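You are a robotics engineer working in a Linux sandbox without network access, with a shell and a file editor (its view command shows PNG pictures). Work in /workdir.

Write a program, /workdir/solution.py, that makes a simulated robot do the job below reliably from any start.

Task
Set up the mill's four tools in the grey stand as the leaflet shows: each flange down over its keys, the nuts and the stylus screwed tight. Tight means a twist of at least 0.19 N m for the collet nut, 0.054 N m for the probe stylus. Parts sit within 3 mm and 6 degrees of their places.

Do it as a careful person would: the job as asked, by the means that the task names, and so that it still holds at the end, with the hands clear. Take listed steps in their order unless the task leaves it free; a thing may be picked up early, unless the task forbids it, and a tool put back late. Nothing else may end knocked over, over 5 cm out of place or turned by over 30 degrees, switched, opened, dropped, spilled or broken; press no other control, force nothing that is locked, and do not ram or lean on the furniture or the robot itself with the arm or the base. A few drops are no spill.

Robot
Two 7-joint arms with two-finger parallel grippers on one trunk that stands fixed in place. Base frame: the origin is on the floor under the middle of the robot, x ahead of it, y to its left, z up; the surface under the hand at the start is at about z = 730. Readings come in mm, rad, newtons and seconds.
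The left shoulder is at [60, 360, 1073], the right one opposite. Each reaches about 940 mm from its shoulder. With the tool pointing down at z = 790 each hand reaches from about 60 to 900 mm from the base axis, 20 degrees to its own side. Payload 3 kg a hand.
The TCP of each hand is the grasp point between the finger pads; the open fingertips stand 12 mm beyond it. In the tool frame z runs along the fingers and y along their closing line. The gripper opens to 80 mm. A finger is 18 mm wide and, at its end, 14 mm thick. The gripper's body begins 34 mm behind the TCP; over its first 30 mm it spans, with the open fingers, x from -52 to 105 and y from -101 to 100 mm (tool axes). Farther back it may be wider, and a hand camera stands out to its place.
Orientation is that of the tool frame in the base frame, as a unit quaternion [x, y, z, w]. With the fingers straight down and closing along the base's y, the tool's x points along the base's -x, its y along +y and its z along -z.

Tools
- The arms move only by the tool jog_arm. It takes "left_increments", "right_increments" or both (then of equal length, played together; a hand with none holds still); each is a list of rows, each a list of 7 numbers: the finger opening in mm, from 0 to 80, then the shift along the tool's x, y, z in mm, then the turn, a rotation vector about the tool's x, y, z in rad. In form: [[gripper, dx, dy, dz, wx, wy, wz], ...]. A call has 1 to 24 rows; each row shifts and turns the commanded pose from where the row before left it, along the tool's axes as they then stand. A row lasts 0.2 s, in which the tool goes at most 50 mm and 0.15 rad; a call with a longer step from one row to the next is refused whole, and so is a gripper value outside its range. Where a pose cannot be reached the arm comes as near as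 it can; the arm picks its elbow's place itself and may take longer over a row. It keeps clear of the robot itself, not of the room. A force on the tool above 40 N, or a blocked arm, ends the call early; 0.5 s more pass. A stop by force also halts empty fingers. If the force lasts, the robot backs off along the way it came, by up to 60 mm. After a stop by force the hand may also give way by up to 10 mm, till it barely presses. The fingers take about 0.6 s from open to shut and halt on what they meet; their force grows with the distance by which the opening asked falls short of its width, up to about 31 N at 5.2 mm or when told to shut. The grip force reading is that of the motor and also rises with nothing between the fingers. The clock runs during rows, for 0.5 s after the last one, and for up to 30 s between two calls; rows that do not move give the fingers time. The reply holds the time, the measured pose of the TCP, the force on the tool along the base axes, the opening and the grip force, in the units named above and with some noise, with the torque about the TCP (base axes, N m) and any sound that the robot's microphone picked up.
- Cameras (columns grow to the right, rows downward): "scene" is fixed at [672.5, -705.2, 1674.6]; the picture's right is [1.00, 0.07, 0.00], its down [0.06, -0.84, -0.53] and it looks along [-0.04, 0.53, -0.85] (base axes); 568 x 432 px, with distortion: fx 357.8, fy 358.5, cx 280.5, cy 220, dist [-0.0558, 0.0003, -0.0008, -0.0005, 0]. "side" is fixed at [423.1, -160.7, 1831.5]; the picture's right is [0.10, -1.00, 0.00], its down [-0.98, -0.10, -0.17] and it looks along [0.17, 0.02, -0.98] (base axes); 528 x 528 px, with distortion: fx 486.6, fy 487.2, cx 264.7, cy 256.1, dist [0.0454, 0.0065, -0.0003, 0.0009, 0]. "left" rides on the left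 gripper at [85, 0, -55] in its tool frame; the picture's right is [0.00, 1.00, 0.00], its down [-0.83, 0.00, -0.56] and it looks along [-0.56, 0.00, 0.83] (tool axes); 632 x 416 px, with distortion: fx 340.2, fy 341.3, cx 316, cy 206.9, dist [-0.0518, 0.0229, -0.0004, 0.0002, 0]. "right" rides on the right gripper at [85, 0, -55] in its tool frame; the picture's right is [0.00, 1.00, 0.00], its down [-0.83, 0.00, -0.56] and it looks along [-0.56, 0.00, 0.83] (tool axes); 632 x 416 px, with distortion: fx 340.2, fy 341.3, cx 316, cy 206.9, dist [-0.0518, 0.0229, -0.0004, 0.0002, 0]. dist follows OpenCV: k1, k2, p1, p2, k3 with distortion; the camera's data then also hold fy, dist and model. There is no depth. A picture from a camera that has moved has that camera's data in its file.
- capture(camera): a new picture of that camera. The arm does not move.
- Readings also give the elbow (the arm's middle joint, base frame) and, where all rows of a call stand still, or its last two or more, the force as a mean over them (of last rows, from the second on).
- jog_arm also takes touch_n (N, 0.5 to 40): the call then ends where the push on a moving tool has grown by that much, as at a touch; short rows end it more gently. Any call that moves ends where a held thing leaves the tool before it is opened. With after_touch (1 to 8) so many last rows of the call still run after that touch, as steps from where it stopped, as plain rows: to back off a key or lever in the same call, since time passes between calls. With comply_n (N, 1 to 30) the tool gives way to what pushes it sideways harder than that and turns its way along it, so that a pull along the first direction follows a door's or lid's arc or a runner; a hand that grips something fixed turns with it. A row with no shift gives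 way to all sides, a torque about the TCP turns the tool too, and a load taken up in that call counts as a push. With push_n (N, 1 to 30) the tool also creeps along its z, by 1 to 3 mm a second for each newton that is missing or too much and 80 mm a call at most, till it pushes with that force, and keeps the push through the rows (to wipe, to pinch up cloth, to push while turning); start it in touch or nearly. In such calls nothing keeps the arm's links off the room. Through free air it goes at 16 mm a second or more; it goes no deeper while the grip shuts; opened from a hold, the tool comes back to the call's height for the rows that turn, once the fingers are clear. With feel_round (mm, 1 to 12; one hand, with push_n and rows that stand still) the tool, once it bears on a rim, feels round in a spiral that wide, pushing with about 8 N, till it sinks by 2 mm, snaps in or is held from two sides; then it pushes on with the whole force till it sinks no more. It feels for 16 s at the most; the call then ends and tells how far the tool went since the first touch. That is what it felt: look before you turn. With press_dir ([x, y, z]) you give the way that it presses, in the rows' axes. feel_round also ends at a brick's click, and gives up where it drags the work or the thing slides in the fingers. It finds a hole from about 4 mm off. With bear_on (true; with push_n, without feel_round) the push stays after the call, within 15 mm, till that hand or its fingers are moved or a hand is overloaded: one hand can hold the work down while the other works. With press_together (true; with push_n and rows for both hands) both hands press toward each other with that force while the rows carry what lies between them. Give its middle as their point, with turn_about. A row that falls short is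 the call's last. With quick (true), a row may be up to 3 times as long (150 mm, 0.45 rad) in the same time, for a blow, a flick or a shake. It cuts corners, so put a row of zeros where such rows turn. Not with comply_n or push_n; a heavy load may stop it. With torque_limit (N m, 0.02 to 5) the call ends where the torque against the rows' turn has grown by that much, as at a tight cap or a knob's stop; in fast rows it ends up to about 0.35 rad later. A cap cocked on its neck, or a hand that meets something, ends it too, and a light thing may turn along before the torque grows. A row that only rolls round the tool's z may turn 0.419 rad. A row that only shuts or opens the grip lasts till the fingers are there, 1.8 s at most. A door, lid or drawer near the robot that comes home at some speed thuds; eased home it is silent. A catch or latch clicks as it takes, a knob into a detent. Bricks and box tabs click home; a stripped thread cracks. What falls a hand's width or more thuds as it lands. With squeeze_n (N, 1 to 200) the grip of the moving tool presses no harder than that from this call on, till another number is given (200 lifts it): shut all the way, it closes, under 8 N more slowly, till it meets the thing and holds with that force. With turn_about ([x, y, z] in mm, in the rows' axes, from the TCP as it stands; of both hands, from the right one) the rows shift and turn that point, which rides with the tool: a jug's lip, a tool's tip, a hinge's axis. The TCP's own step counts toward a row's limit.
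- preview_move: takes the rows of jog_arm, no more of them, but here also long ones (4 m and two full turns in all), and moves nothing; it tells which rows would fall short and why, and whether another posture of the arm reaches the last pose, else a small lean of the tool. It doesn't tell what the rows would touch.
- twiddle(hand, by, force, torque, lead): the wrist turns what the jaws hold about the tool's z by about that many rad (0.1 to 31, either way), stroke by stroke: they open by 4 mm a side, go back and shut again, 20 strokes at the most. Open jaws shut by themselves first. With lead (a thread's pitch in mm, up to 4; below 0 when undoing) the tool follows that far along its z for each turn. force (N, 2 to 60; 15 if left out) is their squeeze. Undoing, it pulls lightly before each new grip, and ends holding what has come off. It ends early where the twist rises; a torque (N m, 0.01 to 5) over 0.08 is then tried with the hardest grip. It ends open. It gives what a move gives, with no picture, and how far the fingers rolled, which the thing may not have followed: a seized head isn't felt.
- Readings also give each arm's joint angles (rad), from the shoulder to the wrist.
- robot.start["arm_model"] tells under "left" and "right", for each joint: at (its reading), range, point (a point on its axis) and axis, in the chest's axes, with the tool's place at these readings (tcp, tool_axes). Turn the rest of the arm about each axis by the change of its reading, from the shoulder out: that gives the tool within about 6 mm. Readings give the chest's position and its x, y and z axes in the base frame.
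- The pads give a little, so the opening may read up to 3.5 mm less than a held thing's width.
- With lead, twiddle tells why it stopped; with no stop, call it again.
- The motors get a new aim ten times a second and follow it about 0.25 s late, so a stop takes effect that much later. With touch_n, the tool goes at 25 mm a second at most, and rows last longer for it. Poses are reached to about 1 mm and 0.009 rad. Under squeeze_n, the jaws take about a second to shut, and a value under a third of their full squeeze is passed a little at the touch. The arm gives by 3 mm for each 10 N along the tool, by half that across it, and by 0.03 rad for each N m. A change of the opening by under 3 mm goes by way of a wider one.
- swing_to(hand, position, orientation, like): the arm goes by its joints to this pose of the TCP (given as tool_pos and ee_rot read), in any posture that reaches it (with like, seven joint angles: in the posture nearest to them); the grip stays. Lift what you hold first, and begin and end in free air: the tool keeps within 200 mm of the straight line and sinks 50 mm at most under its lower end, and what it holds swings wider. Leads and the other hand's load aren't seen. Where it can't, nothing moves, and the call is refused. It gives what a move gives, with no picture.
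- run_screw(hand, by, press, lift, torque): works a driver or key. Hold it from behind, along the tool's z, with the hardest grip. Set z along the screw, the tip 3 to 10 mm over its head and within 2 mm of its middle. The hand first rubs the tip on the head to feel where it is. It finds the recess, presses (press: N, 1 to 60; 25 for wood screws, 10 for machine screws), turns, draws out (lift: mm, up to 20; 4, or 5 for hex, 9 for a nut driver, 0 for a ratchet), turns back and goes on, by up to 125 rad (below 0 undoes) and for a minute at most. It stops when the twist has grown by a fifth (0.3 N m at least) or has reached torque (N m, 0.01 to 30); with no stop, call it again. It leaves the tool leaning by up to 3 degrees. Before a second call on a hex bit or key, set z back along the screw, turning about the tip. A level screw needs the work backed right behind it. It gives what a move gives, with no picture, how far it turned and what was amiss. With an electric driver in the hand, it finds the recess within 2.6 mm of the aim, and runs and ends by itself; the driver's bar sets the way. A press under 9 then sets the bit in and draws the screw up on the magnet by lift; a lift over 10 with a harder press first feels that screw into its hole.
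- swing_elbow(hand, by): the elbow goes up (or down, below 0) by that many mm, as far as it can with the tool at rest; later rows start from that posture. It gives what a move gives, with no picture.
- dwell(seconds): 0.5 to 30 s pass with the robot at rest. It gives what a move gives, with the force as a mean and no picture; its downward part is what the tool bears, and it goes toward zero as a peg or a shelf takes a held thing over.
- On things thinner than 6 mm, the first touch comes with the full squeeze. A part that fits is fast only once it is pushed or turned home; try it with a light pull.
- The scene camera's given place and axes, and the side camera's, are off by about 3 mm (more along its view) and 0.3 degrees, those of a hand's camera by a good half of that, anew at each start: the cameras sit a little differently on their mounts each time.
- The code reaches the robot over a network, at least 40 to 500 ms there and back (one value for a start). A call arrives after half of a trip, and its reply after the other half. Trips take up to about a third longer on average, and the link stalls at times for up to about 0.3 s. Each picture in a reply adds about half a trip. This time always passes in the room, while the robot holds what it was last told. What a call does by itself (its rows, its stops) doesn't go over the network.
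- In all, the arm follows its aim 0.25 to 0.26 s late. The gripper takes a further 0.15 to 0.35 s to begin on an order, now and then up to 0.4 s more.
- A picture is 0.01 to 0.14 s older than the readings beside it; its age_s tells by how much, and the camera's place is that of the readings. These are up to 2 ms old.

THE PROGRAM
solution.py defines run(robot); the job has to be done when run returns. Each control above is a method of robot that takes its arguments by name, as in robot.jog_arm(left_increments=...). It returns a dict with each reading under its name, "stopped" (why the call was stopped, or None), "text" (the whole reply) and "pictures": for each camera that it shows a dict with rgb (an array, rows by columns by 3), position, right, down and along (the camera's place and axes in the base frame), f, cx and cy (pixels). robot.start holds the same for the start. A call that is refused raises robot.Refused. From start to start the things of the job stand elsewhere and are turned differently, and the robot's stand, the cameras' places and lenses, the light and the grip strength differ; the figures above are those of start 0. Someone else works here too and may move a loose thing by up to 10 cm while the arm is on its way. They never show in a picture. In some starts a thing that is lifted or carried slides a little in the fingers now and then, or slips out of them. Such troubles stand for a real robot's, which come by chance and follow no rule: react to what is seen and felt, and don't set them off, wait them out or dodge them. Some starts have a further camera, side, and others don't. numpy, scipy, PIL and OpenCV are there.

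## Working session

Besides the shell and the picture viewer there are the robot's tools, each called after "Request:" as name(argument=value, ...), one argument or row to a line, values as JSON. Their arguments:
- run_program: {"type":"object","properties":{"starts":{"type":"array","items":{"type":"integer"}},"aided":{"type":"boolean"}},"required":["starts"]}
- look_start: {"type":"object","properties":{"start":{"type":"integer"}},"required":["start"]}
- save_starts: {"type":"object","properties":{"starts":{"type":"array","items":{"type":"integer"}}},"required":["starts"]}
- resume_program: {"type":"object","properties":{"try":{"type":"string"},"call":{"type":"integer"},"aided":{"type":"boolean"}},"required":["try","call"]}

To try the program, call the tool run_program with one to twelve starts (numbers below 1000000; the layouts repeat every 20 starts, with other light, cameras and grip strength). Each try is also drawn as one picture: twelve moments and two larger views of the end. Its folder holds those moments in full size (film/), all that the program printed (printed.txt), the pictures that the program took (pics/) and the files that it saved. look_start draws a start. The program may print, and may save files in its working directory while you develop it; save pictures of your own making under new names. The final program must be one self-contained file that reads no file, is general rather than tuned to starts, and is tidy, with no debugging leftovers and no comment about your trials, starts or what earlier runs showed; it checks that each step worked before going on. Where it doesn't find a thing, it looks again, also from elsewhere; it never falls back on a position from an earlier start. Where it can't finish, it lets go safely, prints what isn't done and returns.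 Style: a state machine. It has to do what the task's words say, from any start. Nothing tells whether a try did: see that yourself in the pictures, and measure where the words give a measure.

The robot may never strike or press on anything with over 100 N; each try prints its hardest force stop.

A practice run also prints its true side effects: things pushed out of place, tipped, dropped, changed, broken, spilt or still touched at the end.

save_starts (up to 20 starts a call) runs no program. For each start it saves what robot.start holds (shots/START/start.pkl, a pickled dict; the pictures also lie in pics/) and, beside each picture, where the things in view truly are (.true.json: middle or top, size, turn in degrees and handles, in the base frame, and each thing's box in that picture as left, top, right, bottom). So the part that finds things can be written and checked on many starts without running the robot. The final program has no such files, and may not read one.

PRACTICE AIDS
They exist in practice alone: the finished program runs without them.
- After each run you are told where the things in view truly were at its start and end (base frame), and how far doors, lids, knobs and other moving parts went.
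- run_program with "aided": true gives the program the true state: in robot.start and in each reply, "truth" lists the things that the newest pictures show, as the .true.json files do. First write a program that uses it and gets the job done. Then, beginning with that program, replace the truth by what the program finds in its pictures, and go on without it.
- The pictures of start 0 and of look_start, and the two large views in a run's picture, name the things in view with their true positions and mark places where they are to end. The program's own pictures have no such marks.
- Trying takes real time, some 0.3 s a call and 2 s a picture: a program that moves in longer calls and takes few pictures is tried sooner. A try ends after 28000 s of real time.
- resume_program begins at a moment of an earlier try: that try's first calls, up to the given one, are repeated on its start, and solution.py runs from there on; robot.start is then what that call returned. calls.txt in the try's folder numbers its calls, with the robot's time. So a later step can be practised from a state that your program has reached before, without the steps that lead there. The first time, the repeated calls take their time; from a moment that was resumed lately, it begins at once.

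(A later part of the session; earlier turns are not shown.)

```bash
cd /workdir && cat src/h_job.py; cat build.py ed.py debug.py exp/inject.py exp/b3.py
```

```text
# ---------------------------------------------------------------- the state machine

SURE, LIKELY = 0.45, 0.31      # scores of a sighting
ATTEMPTS = 16                  # at one step of the leaflet
PROBES = [np.zeros(3)] + [radius * heading(angle) for radius, count in ((1.2, 6), (2.4, 10), (3.6, 14))
                          for angle in np.arange(count) * 360.0 / count]


class Job:
    """Each state does one thing, checks it, and returns the next state."""

    def __init__(self, robot):
        self.robot, self.arm, self.camera, self.world = robot, Arm(robot, "right"), Camera(), World()
        self.steps, self.undone = list(LEAFLET), []
        self.references, self.leads = [], []
        self.part = self.grip = self.hold = self.landing = self.resting_pose = None
        self.attempts = 0

    def run(self):
        state = self.survey
        while state:
            try:
                state = state()
            except (Trouble, self.robot.Refused) as trouble:
                print(f"Trouble in {state.__name__}{f' ({self.part.kind.name})' if self.part else ''}: {trouble}")
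                state = self.finish if state == self.give_up or not self.part else self.recover

    # ---- moving and looking

    @property
    def load(self):
        return self.hold.skin(self.part.solid) if self.arm.holding else None

    def surroundings(self, margin):
        """The relief of everything that is not in the hand."""
        return self.world.relief(without=self.part if self.arm.holding else None).widened(margin)

    def travel(self, *goals):
        """Goes to the last pose by way of the others, as low as is safe."""
        arm, poses = self.arm, [self.arm.pose]
        for corner in route(arm.pose, list(goals), self.surroundings(12), arm.opening if arm.holding else arm.grip, self.load):
            if np.linalg.norm(corner.place - poses[-1].place) > 0.01 or corner[1:] != poses[-1][1:]:
                poses += between(poses[-1], corner, 36 if arm.holding else 45)
        arm.move(poses[1:])

    def lower(self, pose, slack):
        """Brings the open hand down to the pose, gently, and at most `slack` mm short of it."""
        arm = self.arm
        above = self.surroundings(12).above(pose, arm.grip, 3)
        self.travel(above.raised(15))
        if not arm.feel(above, 6):
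            arm.settle()
            arm.feel(pose, 6, stride=4)
        if arm.frame.place[2] > pose.place[2] + slack:
            raise Trouble("the fingers met something")

    def take(self, width):
        self.arm.shut(width)
        if not -4 < self.arm.opening - width < 1.5:
            self.arm.holding = False
            raise Trouble("the fingers did not close on it")

    def let_go(self, opening):
        """Opens the fingers, and rises until they have room to open fully."""
        arm = self.arm
        arm.open(opening)
        self.hold = None
        arm.move(between(arm.pose, self.surroundings(12).above(arm.pose.raised(10), 80, 10), 25))
        arm.grip = 80.0

    def look_from(self, pose):
        self.travel(pose)
        return self.arm.look(self.camera)

    def inspect(self, point, radius, distance=155):
        """Two close pictures of a thing, from different sides."""
        poses = viewpoints(point, radius, self.world.relief(), self.arm.pose.yaw, distance)
        return [self.look_from(pose) for pose in poses]

    # ---- getting to know the bench

    def survey(self):
        left, world = Arm(self.robot, "left"), self.world
        left.move(between(left.pose, Pose(np.array([450.0, 480.0, 1100.0]), 0.0, 0.0), 45))
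        for spots in (((600, -480), (600, -180), (590, 90)), ((480, 150), (480, -200), (480, -650), (720, -350))):
            for x, y in spots:
                pose = Pose(np.array([x, y, 1100.0]), 0.0, -20.0)
                self.arm.move(between(self.arm.pose, pose, 45))
                self.references.append((pose, self.arm.look(self.camera)))
            views = [view for _, view in self.references]
            self.camera.balance(views)
            self.camera.align(views)
            if all([find_fixture(fixture, views, world.bench) for fixture in (world.stand, world.rack, world.tray)]):
                world.stand.face(views)
                return self.calibrate
        raise Trouble("the stand, the rack or the tray was not found")

    def calibrate(self):
        """Feels the height of the stand, then fits the stand and the camera's mount to pictures from all sides."""
        arm, world, stand = self.arm, self.world, self.world.stand
        spot = Pose(to_base(stand.frame, np.array([0, -28, 12])), bearing(stand.frame.axes[1]), 0.0)
        arm.grip = 0.0
        arm.move(between(arm.pose, spot.raised(200), 45) + between(spot.raised(200), spot.raised(25), 45))
        if not arm.feel(spot.raised(-20), 4, stride=2.5):
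            raise Trouble("the stand's top was not felt")
        world.rest_on(arm.frame.place[2] - 12.4 - stand.height)
        arm.grip = 80.0
        views = [view for _, view in self.references]
        views += [self.look_from(viewpoint(stand.frame.place, yaw, 195)) for yaw in steps(*yaw_range(spot.place), 100)]
        self.camera.align(views)
        fit = fit_edges(stand.outline, stand.frame, views, (5, 5, 0, 0, 0, 0.05), (3, 3, 3, 0.01, 0.01, 0.01),
                        (8, 6, 4, 3, 2, 2, 1.5, 1.5))
        if fit.support < 0.6:
            raise Trouble("the stand does not look as it should")
        stand.frame, self.camera.mount = fit.frame, fit.mount
        for fixture in (world.rack, world.tray):
            find_fixture(fixture, views, world.bench)
        return self.take_stock

    def take_stock(self):
        """Notes the parts that stand in the rack and the tray."""
        world = self.world
        for yaw in (60.0, -15.0):
            pose = viewpoint(world.tray.frame.place + 20 * UP, yaw, 240, -10.0)
            self.references.append((pose, self.look_from(pose)))
        for kind in sorted({part.kind for part in world.parts}, key=lambda kind: (-kind.solid.radius, kind.name)):
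            found = self.at_home(kind, [view for _, view in self.references])
            for part in (part for part in world.parts if part.kind is kind):
                for sighting in found:
                    if part.foot is None and sighting.score > LIKELY and not world.taken(sighting, part):
                        part.seen_as(sighting)
        return self.choose

    def at_home(self, kind, views):
        """Sightings of such a part standing in its rack or tray, in pictures taken from the reference poses."""
        fixture = self.world.home(kind)
        spans = [steps(-half, half, 2.5) for half in fixture.half - 8]
        centres = to_base(fixture.frame, grid(*spans, [kind.solid.length / 2 - kind.sink]))
        return sightings(kind.solid, centres, UP, kind.sink - 1, views[:-2] if kind in HOLDERS else views[-2:], STANDING, 8)

    # ---- finding the next part

    def choose(self):
        if not self.steps:
            return self.finish
        kind, pocket = self.steps.pop(0)
        goal = self.world.stand.pocket(pocket)
        self.part = min((part for part in self.world.parts if part.kind is kind and part.pocket is None),
                        key=lambda part: np.inf if part.foot is None else np.linalg.norm(part.foot - goal))
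        self.part.pocket, self.attempts, self.leads = pocket, 0, []
        return self.search if self.part.foot is None else self.locate

    def examine(self, heights):
        """Looks for the part where it is thought to be: upright and this much higher, or in any attitude nearby."""
        part, solid, world = self.part, self.part.solid, self.world
        views = self.inspect(part.middle, solid.radius)
        found = []
        if tilt(part.axis) < 10:
            centres = part.foot + grid(steps(-10, 10, 2), steps(-10, 10, 2), np.array(heights) + solid.length / 2)
            found = sightings(solid, centres, UP, part.floor, views, LOOSE, 3)
        found = [sighting for sighting in found if not world.taken(sighting, part)]
        if not found or found[0].score < SURE:
            for reach in (15, 45):
                spots = world.surface(part.middle + grid(steps(-reach, reach, 1), steps(-reach, reach, 1), [0]))
                found += [sighting._replace(score=0.85 * sighting.score)
                          for sighting in hunt(solid, spots, views, 4, 400 * reach) if not world.taken(sighting, part)]
        best = max(found, key=lambda sighting: sighting.score, default=None)
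        if best is None or best.score < LIKELY:
            return False
        part.seen_as(self.refined(best, views))
        part.slot = slot_bearing(part.foot, views) if part.kind in HOLDERS and tilt(part.axis) < 6 else None
        return True

    def refined(self, sighting, views):
        """The sighting with its attitude set straight, where it is all but upright or lying flat."""
        kind, solid = self.part.kind, self.part.solid
        foot, axis = sighting.foot, sighting.axis
        middle = foot + axis * solid.length / 2
        if tilt(axis) < 2.5:
            rest = self.world.surface(foot)[2] - kind.sink * (sighting.floor > 0)
            if abs(foot[2] - rest) < 2:
                return polish(solid, np.r_[middle[:2], rest], UP, sighting.floor, views, STANDING)
            return polish(solid, middle - UP * solid.length / 2, UP, sighting.floor, views, UPRIGHT)
        rest = self.world.surface(middle)[2] + solid.radius
        if abs(axis[2]) < 0.08 and abs(middle[2] - rest) < 4:
            axis = unit(axis * [1, 1, 0])
            centres = np.r_[middle[:2], rest] + grid([0], steps(-3, 3, 1), steps(-8, 8, 1)) @ frame_along(axis, UP)
            sighting = (sightings(solid, centres, axis, -1, views, LYING, 2) + [sighting])[0]
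        if kind in CUTTERS and sighting.floor < 0 and not fluted_end_up(solid, sighting, views):
            return sighting._replace(foot=sighting.foot + sighting.axis * solid.length, axis=-sighting.axis)
        return sighting

    def locate(self):
        while not self.examine([0]):
            if not self.leads:
                return self.search
            self.part.seen_as(self.leads.pop(0))
        self.leads = []
        return self.judge

    def search(self):
        """Takes the survey's pictures again, and hunts for the part wherever they have changed."""
        part, world = self.part, self.world
        self.attempts += 3
        if self.attempts > ATTEMPTS:
            return self.give_up
        part.foot = None
        pairs = [(self.look_from(pose), earlier) for pose, earlier in self.references]
        spots = np.concatenate([world.news(view, earlier, part.solid.radius) for view, earlier in pairs])
        tiles, found = np.rint(spots / 50) @ [1, 100, 10000], self.at_home(part.kind, [view for view, _ in pairs])
        for tile in np.unique(tiles):
            here = spots[tiles == tile]
            middle = here.mean(0)
            views = sorted((view for view, _ in pairs if view.read(view.clear, view.project(middle))),
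                           key=lambda view: np.linalg.norm(view.eye - middle))[:3]
            if len(here) > 5 and views:
                found += hunt(part.solid, here, views, 2, 4000)
        self.leads = []
        for sighting in sorted(found, key=lambda sighting: -sighting.score):
            if not world.taken(sighting, part) and len(self.leads) < 5 and all(
                    np.linalg.norm(sighting.foot - lead.foot) > 30 for lead in self.leads):
                self.leads.append(sighting)
        if not self.leads:
            return self.search
        part.seen_as(self.leads.pop(0))
        return self.locate

    def judge(self):
        """Decides from the part's pose what is left to do with it."""
        part, kind = self.part, self.part.kind
        offset = part.foot - self.world.centre(part.pocket)
        centred = np.linalg.norm(offset[:2]) < 2.5 and tilt(part.axis) < 4
        if centred and abs(offset[2] - kind.seat) < 2 and (part.tight or not kind.twist):
            part.placed = True
            return self.choose
        self.attempts += 1
        if self.attempts > ATTEMPTS:
            return self.give_up
        return self.screw if kind.twist and centred and offset[2] < kind.touch + 1.5 else self.grasp

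    # ---- bringing it to its place

    def plan_grip(self):
        """A grip from which the part can go to its place; failing that, one from which it can be laid handier."""
        part, world = self.part, self.world
        relief, others = world.relief(), world.relief(without=part).widened(2)
        centre, keys = world.centre(part.pocket), bearing(world.stand.frame.axes[0])
        reliefs, unreachable = {margin: relief.widened(margin) for margin in (7, 4, 1.5)}, set()
        for aside, leaning, margin in itertools.product((False, True), (False, True), reliefs):
            for grip in grips(part, reliefs[margin], margin, leaning):
                attitude = (aside, round(grip.pose.yaw / 25), round(grip.pose.pitch))
                if attitude in unreachable:
                    continue
                plan = None if aside else landing(others, part.kind, grip.hold, centre, keys, grip.opening)
                goal = (laying(others, world, part, grip.hold, grip.opening) if aside else
                        plan and grip.hold.pose(centre + part.kind.mouth * UP, plan.yaw))
                if goal:
                    if self.arm.can_reach(grip.pose.raised(60), grip.pose, grip.pose.raised(60), goal):
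                        return grip, plan, goal if aside else grip.pose
                    unreachable.add(attitude)
        raise Trouble("there is no room to grip it")

    def grasp(self):
        self.grip, self.landing, self.resting_pose = self.plan_grip()
        self.arm.grip = self.grip.opening
        self.lower(self.grip.pose, 3)
        self.take(self.grip.width)
        self.hold = Hold.of(self.arm.frame, self.part.foot, self.part.axis, self.grip.hold.slot)
        return self.lift

    def lift(self):
        arm = self.arm
        if arm.feel(self.surroundings(3).above(arm.pose.raised(8), arm.opening, 8, self.load), 22):
            arm.holding = False
            raise Trouble("it is stuck")
        return self.carry if self.landing else self.set_down

    def carry(self):
        """Takes the part along the front of the stand, and then over its pocket."""
        world, hold, opening, here = self.world, self.hold, self.arm.opening, self.arm.pose
        centre, relief = world.centre(self.part.pocket), self.surroundings(12)
        entry, turning = (world.lane(point, self.part.solid) for point in (here.place, centre))
        yaw = min((self.landing.yaw, bearing(world.stand.frame.axes[1])),
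                  key=lambda yaw: max(0.0, -relief.room(hold.pose(turning + 15 * UP, yaw), opening)))
        first = hold.pose(entry, yaw if abs(yaw - here.yaw) < 50 else here.yaw)
        lane = [first] + between(first, hold.pose(turning, yaw), 100, 90)
< truncated lines 289-351 >
...def set_down(self):
        """Puts the part where it was taken from, or on a free spot."""
        arm, part, pose = self.arm, self.part, self.resting_pose
        self.travel(self.surroundings(3).above(pose, arm.opening, 15, self.load))
        arm.feel(pose.raised(-1), 4)
        if pose is not self.grip.pose:
            part.seen_as(Sighting(0.0, to_base(pose, self.hold.foot), self.hold.axis @ pose.axes, -1))
        self.let_go(self.grip.opening)
        return self.locate

    # ---- screwing

    def plan_strokes(self):
        part, kind = self.part, self.part.kind
        foot = self.world.centre(part.pocket) + kind.seat * UP
        relief = self.world.relief(without=part).widened(2)
        for hold in screwing_holds(kind):
            for allowed in (1, 3.5, 6):
                plan = sweep(relief, hold, foot, kind.width + 11, allowed)
                if plan and self.arm.can_reach(hold.pose(foot, plan.yaw), hold.pose(foot, plan.last_yaw)):
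                    return hold, foot + plan.short * UP, plan
        raise Trouble("there is no room to turn it")

    def screw(self):
        """Turns the part stroke by stroke until it is tight."""
        arm, part, kind = self.arm, self.part, self.part.kind
        hold, foot, plan = self.plan_strokes()
        start, opening = hold.pose(foot, plan.yaw), kind.width + 11
        about, pace = (hold.foot, 8) if hold.pitch else (None, 17)
        arm.open(opening)
        self.hold = None
        self.lower(start, 2)
        for _ in range(math.ceil(7 * 360 / (plan.yaw - plan.last_yaw))):
            arm.settle()
            arm.move([start])
            self.take(kind.width)
            stroke = [hold.pose(foot, yaw) for yaw in steps(plan.yaw, plan.last_yaw, pace)[1:]]
            if arm.play(stroke, about, torque_limit=max(0.1, kind.twist)):
                part.tight = self.tighten(hold, foot, plan.last_yaw)
            if part.tight:
                part.foot = foot - plan.short * UP
                self.let_go(opening)
                return self.verify
            arm.open(opening)
            arm.move([hold.pose(foot, yaw) for yaw in steps(arm.pose.yaw, plan.yaw, pace)])
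        raise Trouble("it does not get tight")

    def tighten(self, hold, foot, last_yaw):
        """Turns on in small steps. True once the part has twice borne a third more twist than is asked."""
        arm, wanted, borne = self.arm, 1.35 * self.part.kind.twist, 0
        for yaw in np.arange(arm.pose.yaw - 3, max(last_yaw, arm.pose.yaw - 65), -3):
            arm.move([hold.pose(foot, yaw)])
            borne += arm.reading("ft_torque")[2] > 0.7 * wanted and arm.twist() > wanted
            if borne == 2 or arm.reading("ft_torque")[2] > 2 * wanted + 0.05:
                return True
        return False

    # ---- checking, and ending

    def verify(self):
        return self.judge if self.examine(np.arange(-2, 13, 2)) else self.search

    def recover(self):
        arm, part = self.arm, self.part
        self.attempts += 1
        if self.attempts > ATTEMPTS:
            return self.give_up
        if arm.holding and self.hold:
            return self.set_down
        next_state = self.search if part.foot is None else self.locate
        if self.hold and np.linalg.norm((to_base(arm.frame, self.hold.foot) - part.foot)[:2]) > 50:
            centre = self.world.centre(part.pocket)
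            part.seen_as(Sighting(0.0, centre + part.kind.touch * UP, UP, part.kind.hidden - 1))
            next_state = self.verify if np.linalg.norm((arm.frame.place - centre)[:2]) < 50 else self.search
        self.let_go(max(arm.grip, arm.opening + 10))
        return next_state

    def give_up(self):
        """Leaves this step, and those that build on it, undone."""
        pocket = self.part.pocket
        self.undone += [(self.part.kind, pocket)] + [step for step in self.steps if step[1] == pocket]
        self.steps = [step for step in self.steps if step[1] != pocket]
        if self.arm.holding and self.hold:
            self.arm.feel(self.arm.pose.raised(-250), 4)
        self.let_go(self.arm.opening + 10)
        return self.choose

    def finish(self):
        arm = self.arm
        arm.open(max(arm.grip, arm.opening + 8))
        arm.play(between(arm.pose, arm.pose.raised(max(10.0, self.world.bench + 300 - arm.pose.place[2])), 30))
        for kind, pocket in self.undone + self.steps:
            print(f"Not done: the {kind.name} of pocket {pocket + 1}")
        return None


def run(robot):
    Job(robot).run()
import glob,sys
s=open('/workdir/src/0_doc.txt').read()+''.join(open(f).read() for f in sorted(glob.glob('/workdir/src/[a-z]_*.py')))
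for f in sys.argv[1:]: s+=open(f).read()
compile(s,'solution.py','exec');open('/workdir/solution.py','w').write(s);print(s.count('\n'),'lines')
def sub(path,a,b):
    path='/workdir/src/'+path if not path.startswith('/') else path
    s=open(path).read(); assert s.count(a)==1,(path,a,s.count(a)); open(path,'w').write(s.replace(a,b))
def cut(path,start,end,new):
    path='/workdir/src/'+path
    s=open(path).read(); assert s.count(start)==1,(path,start,s.count(start)); i=s.index(start); j=s.index(end,i+len(start)) if end else len(s)
    open(path,'w').write(s[:i]+new+s[j:])


# ======== debug
import json as _json, pickle as _pickle, time as _time, traceback as _tb
np.set_printoptions(suppress=True, linewidth=220, precision=1)
_LOG=[];_CALLS=[];_PICS=[]
_NAMES={'chuck':'chuck','probe':'touch probe','red collet':'large','green collet':'medium','blue collet':'small','end mill':'end mill','chamfer mill':'chamfer','drill':'drill','nut':'nut','stylus':'stylus'}
def _log(*a):
    _LOG.append(' '.join(str(x) for x in a))
class _Proxy:
    def __init__(s,r): s._r=r;s.start=r.start;s.Refused=r.Refused;s.clock=0;s.truth=[];s.n=0;s.last=r.start
    def __getattr__(s,name):
        f=getattr(s._r,name)
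        def call(**k):
            try: r=f(**k)
            except s._r.Refused as e:
                _log('   REFUSED',name,e);_CALLS.append((name,k,str(e)));raise
            s.n+=1
            c=dict(r);c['pictures']={n:{a:b for a,b in p.items() if a!='rgb'} for n,p in (r.get('pictures') or {}).items()}
            _CALLS.append((name,k,c));s.clock=r.get('clock',s.clock)
            if 'right_tool_pos' in r: s.last=r
            if name=='capture':
                s.truth=r.get('truth') or []
                _PICS.append(dict(name=str(len(_PICS)),tool=list(map(float,s.last['right_tool_pos'])),rot=list(map(float,s.last['right_ee_rot'])),opening=s.last['right_opening'],truth=s.truth))
                _log('   %6.1f #%d picture %d'%(s.clock,s.n,len(_PICS)-1))
            elif name=='preview_move':
                if 'fall short' in r['text']: _log('   preview',r['text'][:200].replace('\n',' | '))
            elif 'left_increments' not in k:
                ex=[l[:110] for l in r['text'].split('\n') if not l.startswith(('clock','left_','right_','chest','left joints','right joints','stops so far','truth'))]
                A=Rotation.from_quat(r['right_ee_rot']).as_matrix().T
                _log('   %6.1f #%d'%(s.clock,s.n),len(k.get('right_increments',[])),{a:b for a,b in k.items() if a not in('right_increments','turn_about','press_dir')} or '',np.array(r['right_tool_pos']),'yaw %.0f p %.0f'%(bearing(A[1])-90,math.degrees(math.atan2(-A[0,2],-A[2,2]))),'F',r['right_force'],'Tz',r['right_ft_torque'][2],'op',r['right_opening'],'j7',r['right_joint angles'][6],ex or '')
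            return r
        return call
def _wrap(name,after=None):
    f=getattr(Job,name)
    @functools.wraps(f)
    def g(s,*a,**k):
        if not after: _log('%6.1f #%d STATE'%(s.robot.clock,s.robot.n),name,s.part and (s.part.kind.name,s.part.pocket),'att',s.attempts)
        if name in('choose','locate','grasp','search','screw') and not s.arm.holding: _snap(s,name)
        t=_time.process_time()
        try: r=f(s,*a,**k)
        except Exception as e:
            if not after: _log('  TROUBLE',repr(e))
            raise
        if after: after(s,r,*a)
        if _time.process_time()-t>5: _log('  cpu',name,round(_time.process_time()-t,1))
        return r
    setattr(Job,name,g)
_SNAPS=[];_REFS=[]
def _plain(v):
    return (type(v).__name__,[_plain(x) for x in v]) if isinstance(v,tuple) and hasattr(v,'_fields') else ('',v)
def _unplain(v): return globals()[v[0]](*[_unplain(x) for x in v[1]]) if v[0] else v[1]
def _snap(s,name):
    W=s.world
    if not _REFS: _REFS.extend((tuple(p),{k:_plain(x) for k,x in vars(v).items() if k not in('camera','cache')}) for p,v in s.references)
    _SNAPS.append(_pickle.dumps(dict(state=name,clock=s.robot.clock,camera=vars(s.camera),bench=W.bench,fx=[tuple(f.frame) for f in(W.stand,W.rack,W.tray)],
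        parts=[{k:v for k,v in vars(p).items() if k not in('kind','solid')} for p in W.parts],steps=[LEAFLET.index(x) for x in s.steps],
        part=s.part and W.parts.index(s.part),leads=[tuple(l) for l in s.leads],arm=(_plain(s.arm.aim),s.arm.yaw,s.arm.grip))))
def _restore(s,path,clock,state=None):
    refs,snaps=_pickle.load(open(path+'/snaps.pkl','rb'));snaps=[_pickle.loads(x) for x in snaps]
    d=[x for x in snaps if abs(x['clock']-clock)<0.06 and state in(None,x['state'])][0];W=s.world
    vars(s.camera).update(d['camera']);W.bench=d['bench']
    for f,x in zip((W.stand,W.rack,W.tray),d['fx']): f.frame=Frame(*x)
    for p,x in zip(W.parts,d['parts']): vars(p).update(x)
    s.steps=[LEAFLET[i] for i in d['steps']];s.part=None if d['part'] is None else W.parts[d['part']];s.leads=[Sighting(*l) for l in d['leads']]
    s.arm.aim,s.arm.yaw,s.arm.grip=_unplain(d['arm'][0]),*d['arm'][1:]
    for p,x in refs:
        v=View.__new__(View);vars(v).update({k:_unplain(y) for k,y in x.items()});v.camera=s.camera;v.cache={};s.references.append((Pose(*p),v))
    return getattr(s,d['state'])
def _true(s,c):
    T=[x for x in s.robot.truth if _NAMES[s.part.kind.name] in x['name']]
    if not T: return ''
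    x=min(T,key=lambda x:np.linalg.norm(np.array(x['centre'])-c));return 'TRUE %s yaw %s tilt %s z %s'%(x['centre'],x['yaw'],x['tilt'],x['foot_top_z'])
def _seen(s,r,*a):
    p=s.part;c=p.at(p.solid.length/2);_log('  SEEN',r,'centre',c,'foot z %.1f tilt %.1f bearing %.0f'%(p.foot[2],tilt(p.axis),bearing(p.axis)),'slot',p.slot,_true(s,c))
def _held(s,r):
    f=to_base(s.arm.frame,s.hold.foot);c=f+s.hold.axis@s.arm.frame.axes*s.part.solid.length/2;_log('  HELD',s.hold.foot,'pitch %.1f'%s.hold.pitch,'foot',f,'centre',c,_true(s,c))
for _n in 'survey calibrate take_stock choose locate search judge grasp lift carry insert set_down screw verify recover give_up finish nudge'.split():
    if hasattr(Job,_n): _wrap(_n)
_wrap('examine',_seen);_wrap('check_hold',_held)
_wrap('refined',lambda s,r,a,v:_log('  refined score %.2f -> %.2f'%(a.score,r.score),a.foot,'tilt %.1f'%tilt(a.axis),'floor',a.floor))
_wrap('plan_grip',lambda s,r:_log('  GRIP',r[0].pose,'op',r[0].opening,'merit %.1f'%r[0].merit,'hold',r[0].hold,r[1],'' if r[1] else r[2]))
_wrap('plan_strokes',lambda s,r:_log('  STROKES',r))
_wrap('entered',lambda s,r,c:_log('  entered',r,c,'height %.1f'%s.height()))
_wrap('calibrate',lambda s,r:_log('  CAL bench %.1f'%s.world.bench,[f.frame.place for f in s.world.fixtures],s.camera.mount*[1,1,1,1e3,1e3,1e3],s.camera.offset))
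_wrap('take_stock',lambda s,r:_log('  STOCK',[(p.kind.name,p.foot) for p in s.world.parts]))
_wrap('search',lambda s,r:_log('  LEADS',s.part.foot,[(round(l.score,2),l.foot) for l in s.leads]))
def run(robot):
    P=_Proxy(robot);J=Job(P)
    try: _MAIN(J)
    except Exception: _log(_tb.format_exc());print(_tb.format_exc())
    finally:
        print('clock',P.clock,'calls',P.n,'pictures',len(_PICS))
        open('log.txt','w').write('\n'.join(_LOG)+'\n');_json.dump(_PICS,open('log.json','w'))
        _pickle.dump((_REFS,_SNAPS),open('snaps.pkl','wb'))
        _pickle.dump(({k:v for k,v in robot.start.items() if k!='pictures'},_CALLS),open('calls.pkl','wb'))
def _MAIN(J): J.run()

# ======== injected drops
import random as _random
_INJ=dict(at=None,count=0,want=lambda J:False,pick=lambda n:_random.randrange(n+2))
_play0=Arm.play;_jog0=Arm.jog;_carry0=Job.carry
def _carry(s):
    _INJ['armed']=_INJ['want'](s)
    return _carry0(s)
_carry.__name__='carry';Job.carry=_carry
def _play(s,poses,*a,**k):
    if _INJ.pop('armed',False):
        _INJ['at']=_INJ['pick'](len(poses));_INJ['count']=0;_INJ['op']=min(80,s.opening+9)
        p=poses[min(_INJ['at']+1,len(poses)-1)];_INJ['where']=p.place;_INJ['frac']='%d/%d'%(_INJ['at'],len(poses));_log('  INJECT',_INJ['frac'],p.place)
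    return _play0(s,poses,*a,**k)
def _jog(s,rows,**k):
    if _INJ['at'] is not None:
        rows=[list(r) for r in rows]
        for r in rows:
            if _INJ['at']<=_INJ['count']<_INJ['at']+4: r[0]=_INJ['op']
            _INJ['count']+=1
        if _INJ['count']>=_INJ['at']+4:
            _INJ['at']=None;k.pop('touch_n',None)
            stop=_jog0(s,rows,**k);_jog0(s,[[0.0]*7]);return stop
    return _jog0(s,rows,**k)
Arm.play=_play;Arm.jog=_jog
def _MAIN(J):
    _random.seed(int(J.robot.start['right_tool_pos'][0]*10+J.robot.start['left_tool_pos'][1]*1000))
    W=J.world;DATA=[];st=J.survey
    _INJ['want']=lambda s:s.part.kind not in HOLDERS or s.part.kind is PROBE_KIND and False
    _INJ['pick']=lambda n:_random.randrange(3,n)
    _ins=Job.insert
    while st:
        try:
            if st==J.insert and _INJ['at'] is not None: J.arm.jog([[0.0]*7]*5);J.arm.check_hold(None)
            st=st()
        except Trouble as e:
            p=J.part;old=p.foot
            if not isinstance(e,Dropped): print('trouble',p.kind.name,e)
            J.let_go(J.arm.opening+10);p.foot=None;first=len(_PICS);T={}
            for pose,_ in J.references:
                J.look_from(pose)
                for x in J.robot.truth:
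                    if _NAMES[p.kind.name] in x['name']: T[tuple(x['centre'])]=x
            others=[q.at(q.solid.length/2) for q in W.parts if q.kind is p.kind and q.foot is not None]
            T=[x for x in T.values() if all(np.linalg.norm(o-x['centre'])>16 for o in others)]
            print(p.kind.name,p.pocket,_INJ['frac'],_INJ['where'],'->',[(x['centre'],x['tilt']) for x in T[:1]+T[1:][-1:]])
            rec=dict(kind=p.kind.name,pocket=p.pocket,old=old,refs=first,truth=T,parts=[(q.kind.name,q.foot,q.axis,q.floor) for q in W.parts]);DATA.append(rec)
            if T and T[-1]['centre'][2]>700:
                c=np.array(T[-1]['centre']);q=Part(p.kind);q.foot=W.surface(c) if c[2]>824 or not W.stand.covers(c) else np.r_[c[:2],730];q.pocket=9
                if T[-1]['tilt']>30: q.foot=c-UP*p.solid.length/2
                W.parts.append(q);rec['close']=len(_PICS)
                try: J.inspect(c,p.solid.radius)
                except Trouble: J.arm.aim=J.arm.frame
            p.seen_as(Sighting(0,W.centre(p.pocket)+p.kind.seat*UP,UP,p.kind.hidden-1));p.placed=True
            st=J.choose
            _pickle.dump(DATA,open('drops.pkl','wb'))
```

```bash
cd /workdir && sed -n 280,355p src/h_job.py; cat t_ch.py t_ch2.py lab.py mock.py show.sh brief.sh
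```

```text
    def carry(self):
        """Takes the part along the front of the stand, and then over its pocket."""
        world, hold, opening, here = self.world, self.hold, self.arm.opening, self.arm.pose
        centre, relief = world.centre(self.part.pocket), self.surroundings(12)
        entry, turning = (world.lane(point, self.part.solid) for point in (here.place, centre))
        yaw = min((self.landing.yaw, bearing(world.stand.frame.axes[1])),
                  key=lambda yaw: max(0.0, -relief.room(hold.pose(turning + 15 * UP, yaw), opening)))
        first = hold.pose(entry, yaw if abs(yaw - here.yaw) < 50 else here.yaw)
        lane = [first] + between(first, hold.pose(turning, yaw), 100, 90)
        over = relief.above(hold.pose(centre, self.landing.yaw), opening, 18, self.load)
        self.travel(*lane * int(np.linalg.norm((here.place - centre)[:2]) > 60), over)
        return self.insert

    def check_hold(self):
        """Measures how far the part has slid along its axis."""
        solid, view = self.part.solid, self.arm.look(self.camera)
        axis = self.hold.axis @ view.hand.axes
        centres = to_base(view.hand, self.hold.foot) + axis * (solid.length / 2 + steps(-16, 4, 0.5))[:, None]
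        for sighting in sightings(solid, centres, axis, -1, [view], HELD, 2)[:1]:
            slide = (sighting.foot - to_base(view.hand, self.hold.foot)) @ axis
            if sighting.score > LIKELY and abs(slide) > 2:
                self.hold = self.hold._replace(foot=self.hold.foot + slide * self.hold.axis)

    def height(self):
        """How high the held part's foot is over the stand."""
        return to_base(self.arm.frame, self.hold.foot)[2] - self.world.stand.frame.place[2]

    def insert(self):
        """Lowers the part into its place, feeling round for the opening if it lands on the rim."""
        arm, kind, yaw = self.arm, self.part.kind, self.landing.yaw
        centre = self.world.centre(self.part.pocket)
        if not arm.feel(self.hold.pose(centre + (kind.mouth + 4) * UP, yaw), 5):
            arm.settle()
        for shift in PROBES:
            foot = centre + shift + (kind.touch + self.landing.short - 5) * UP
            goal = Pose(foot - self.hold.foot @ arm.frame.axes, yaw, self.hold.pitch)
            arm.move([goal.raised(arm.pose.place[2] - goal.place[2])])
            arm.feel(goal, 4 + 2 * (kind in HOLDERS), stride=3.5)
            if self.height() > kind.touch + self.landing.short + 4 and not shift.any():
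                self.check_hold()
            if self.entered(centre + shift):
                break
            arm.move(between(arm.pose, arm.pose.raised(4), 10))
        else:
            raise Trouble("it does not go in")
        self.part.seen_as(Sighting(0.0, centre + kind.touch * UP, UP, kind.hidden - 1))
        if kind.twist:
            return self.screw
        self.let_go(self.grip.opening)
        return self.verify

    def entered(self, centre):
        """Works the part home from where it has touched. False if it stands on the rim instead."""
        arm, kind = self.arm, self.part.kind
        if kind.twist and self.height() < kind.mouth + 2.5:
            self.turn_pressing(self.landing.last_yaw, 8, 2.5)
            if self.height() < kind.mouth - 2 or arm.feel(arm.pose.raised(3), 4, stride=1.5):
                return True
            arm.move(between(arm.pose, self.hold.pose(centre + (kind.mouth + 2) * UP, self.landing.yaw), 10))
        for swing in (-4, 4, 0) if kind in HOLDERS and self.hold.slot is not None else ():
            if kind.seat + 2.5 < self.height() < kind.seat + 12:
                self.turn_pressing(self.landing.yaw + swing, 0.9, 5)
        return self.height() < kind.mouth - 6 and not kind.twist

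    def turn_pressing(self, yaw, pace, force):
        """Turns the held part round its axis while pressing it down."""
        arm = self.arm
        foot = to_base(arm.aim, self.hold.foot)
        arm.play([self.hold.pose(foot, turn) for turn in steps(arm.pose.yaw, yaw, pace)[1:]], about=self.hold.foot,
                 push_n=force, press_dir=[float(value) for value in -self.hold.axis])

    def set_down(self):
        """Puts the part where it was taken from, or on a free spot."""
        arm, part, pose = self.arm, self.part, self.resting_pose
        self.travel(self.surroundings(3).above(pose, arm.opening, 15, self.load))
        arm.feel(pose.raised(-1), 4)
from lab import *
import pickle,sys
def load(run):
    refs,snaps=pickle.load(open(f'runs/{run}/snaps.pkl','rb'));d=pickle.loads(snaps[-1])
    cam=Camera();vars(cam).update(d['camera']);W=World();W.bench=d['bench']
    for f,x in zip((W.stand,W.rack,W.tray),d['fx']): f.frame=Frame(*x)
    R=[mkview(run,str(k),cam) for k in (0,1,2,7,8)]
    return cam,W,R,[pickle.loads(s) for s in snaps]
if __name__=='__main__':
    run=sys.argv[1];cam,W,R,S=load(run);first=int(sys.argv[2]) if len(sys.argv)>2 else pickle.load(open(f'runs/{run}/drops.pkl','rb'))[5]['refs']
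    ims=[]
    for k,r in enumerate(R[:4]):
        v=mkview(run,str(first+k),cam);m=changes(v,r,750)
        a=np.ascontiguousarray(v.rgb[::-1,::-1,::-1]);b=a.copy();b[m[::-1,::-1]>0]=(255,0,255);ims+=[a,b]
    mont(ims,2,'v/ch.png',1.0)
from t_ch import *
run=sys.argv[1];cam,W,R,S=load(run);first=int(sys.argv[2]) if len(sys.argv)>2 else pickle.load(open(f'runs/{run}/drops.pkl','rb'))[5]['refs']
ims=[]
for k,r in enumerate(R[:4]):
    v=mkview(run,str(first+k),cam);m=new_edges(v,r,760)
    b=np.ascontiguousarray(v.rgb[::-1,::-1,::-1]);b[m[::-1,::-1]>0]=(255,0,255);ims+=[b]
mont(ims,2,'v/ch.png',1.0)
for s in(CHUCK,PROBE,NUT,STYLUS,COLLETS[0].solid,CUTTERS[1].solid): print(np.degrees(np.arccos(s.rests)),s.rest_sizes)
import glob,json,cv2,numpy as np,data
from mont import mont
np.set_printoptions(suppress=True,linewidth=220,precision=2)
for f in sorted(glob.glob('/workdir/src/[a-z]_*.py')): exec(compile(open(f).read(),f,'exec'))
def mkview(run,name,cam):
    e=data.get(run,name);op=e['opening']
    v=View(data.pic(e),cam,Frame(np.array(e['tool']),Rotation.from_quat(e['rot']).as_matrix().T),op);v.e=e;v.name=name
    return v
def draw(v,pts,s=3,crop=None,col=(0,0,255),im=None):
    if im is None:
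        im=np.ascontiguousarray(v.rgb[:,:,::-1]).copy();im[v.clear==0]//=2
        im=cv2.resize(im,None,fx=s,fy=s,interpolation=cv2.INTER_CUBIC)
    uv=v.project(pts)
    for u,w in (uv+0.5)*s-0.5: cv2.circle(im,(int(u*16),int(w*16)),12,col,-1,cv2.LINE_AA,4)
    if crop:
        c=((uv.min(0)+uv.max(0))/2*s).astype(int);im=cv2.copyMakeBorder(im,crop,crop,crop,crop,0)
        c=np.clip(c,0,[632*s,416*s])+crop;im=im[c[1]-crop:c[1]+crop,c[0]-crop:c[0]+crop]
    return np.ascontiguousarray(im[::-1,::-1])
"""kinematic mock: shakes out logic errors, no pictures"""
import sys,time
from lab import *
def world(W):
    W.stand.frame=Frame(np.array([670,-189.8,824.]),frame_along(UP,heading(-90)));W.rack.frame=Frame(np.array([600,132,824.]),frame_along(UP,heading(90)));W.tray.frame=Frame(np.array([604,-512,754.]),frame_along(UP,heading(90)))
    xy=[(559,91),(559,173),(641,91),(641,173),(547,-512),(547,-570),(547,-454),(667,-446),(667,-490),(667,-534),(602,-449),(607,-512),(612,-576),(667,-578)]
    for p,q,s in zip(W.parts,xy,[55,115,150,105]+[None]*10):
        p.foot=np.r_[q,W.home(p.kind).frame.place[2]-p.kind.sink];p.floor=p.kind.sink-1;p.slot=s
class Mock:
    class Refused(Exception): pass
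    def __init__(s,verbose=False):
        s.f=Frame(np.array([500,-247,1039.]),Pose(0,0,0).axes);s.op=80;s.clock=0;s.job=None;s.n=0;s.turn=0;s.v=verbose;s.start=s.reply()
    def reply(s,stop=None):
        r=dict(stopped=stop,text=stop or '',clock=s.clock)
        for h in('left','right'): r.update({h+'_tool_pos':s.f.place.copy(),h+'_ee_rot':Rotation.from_matrix(s.f.axes.T).as_quat(),h+'_opening':s.op,h+'_ft_torque':[0,0,0.5*(s.turn>1500)]})
        return r
    def jog_arm(s,right_increments,**k):
        J=s.job;s.n+=1;s.clock+=0.7;assert 1<=len(right_increments)<=24
        for r in right_increments:
            r=np.array(r,float);assert np.linalg.norm(r[1:4])<=50 and (np.linalg.norm(r[4:])<=0.15 or (not r[1:6].any() and abs(r[6])<=0.419)),r
            s.op=r[0] or (J.part.kind.width if sys._getframe(2).f_code.co_name=='take' and sys._getframe(3).f_code.co_name=='screw' else J.grip.width if s.op>J.grip.width else s.op)
            a=np.array(k.get('turn_about',[0,0,0]));A=turned(r[4:]).T@s.f.axes
            s.f=Frame(to_base(s.f,r[1:4]+a)-a@A,A);s.clock+=max(0.2,np.linalg.norm(r[1:4])/25*('touch_n' in k))
            if 'torque_limit' in k:
                s.turn+=math.degrees(np.linalg.norm(r[4:]))
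                if s.turn>1500: return s.reply('torque grew')
            if 'touch_n' in k and J.hold and s.state=='insert':
                d=824+J.part.kind.touch-to_base(s.f,J.hold.foot)[2]
                if d>0: s.f=Frame(s.f.place+d*UP,s.f.axes);s.turn=0;return s.reply('as much as was asked')
        if s.v: print('     ',len(right_increments),s.f.place,k.keys())
        return s.reply()
    def dwell(s,seconds): s.clock+=seconds;return s.reply()
    def preview_move(s,right_increments): assert len(right_increments)<=24;return s.reply()
def make(verbose=False):
    M=Mock(verbose);J=Job(M);M.job=J;world(J.world);J.arm.look=lambda c:None;J.check_hold=lambda:None
    def examine(h):
        J.inspect(J.part.middle,J.part.solid.radius);return True
    J.examine=examine;return M,J
def go(M,J,show=True):
    st=J.choose
    while st:
        M.state=st.__name__;t=time.time();st=st()
        if show and M.state in('grasp','screw','set_down'): print('%5.0f %3d'%(M.clock,M.n),M.state,J.part.kind.name,J.grip.pose,J.grip.opening,J.landing,'%.1fs'%(time.time()-t),J.plan_strokes()[0].pitch if M.state=='screw' else '',J.plan_strokes()[1:] if M.state=='screw' else '')
if __name__=='__main__':
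    M,J=make();t=time.time();go(M,J);print(M.clock,M.n,time.time()-t)
#!/bin/bash
# show.sh run pattern n [width] : n lines from the first match on
grep -m1 -B${5:-2} -A$3 -- "$2" runs/$1/log.txt | sed 's/np.float64//g; s/array//g; s/\(\.[0-9]\)[0-9]\{3,\}/\1/g; s/(right hand): //; s/the force on the tool changed by as much as was asked.*/TOUCH/' | cut -c1-${4:-210}
#!/bin/bash
# brief.sh run from_clock to_clock
awk -v a=$2 -v b=$3 '{ if ($2 ~ /^#/) t=$1+0; if (t>=a && t<=b) print }' runs/$1/log.txt | grep -v 'STATE judge\|STATE choose\|picture' | sed 's/np.float64//g; s/array//g; s/\(\.[0-9]\)[0-9]\{3,\}/\1/g; s/(right hand): //; s/the force on the tool changed by as much as was asked.*/TOUCH/; s/ \+/ /g' | grep -v -E "${5:-^ [0-9.]+ #[0-9]+ [0-9]+ [^a-z]*(touch_n[^a-z]*)?yaw.*j7 [-0-9.]+ $}" | cut -c1-${4:-260}
```

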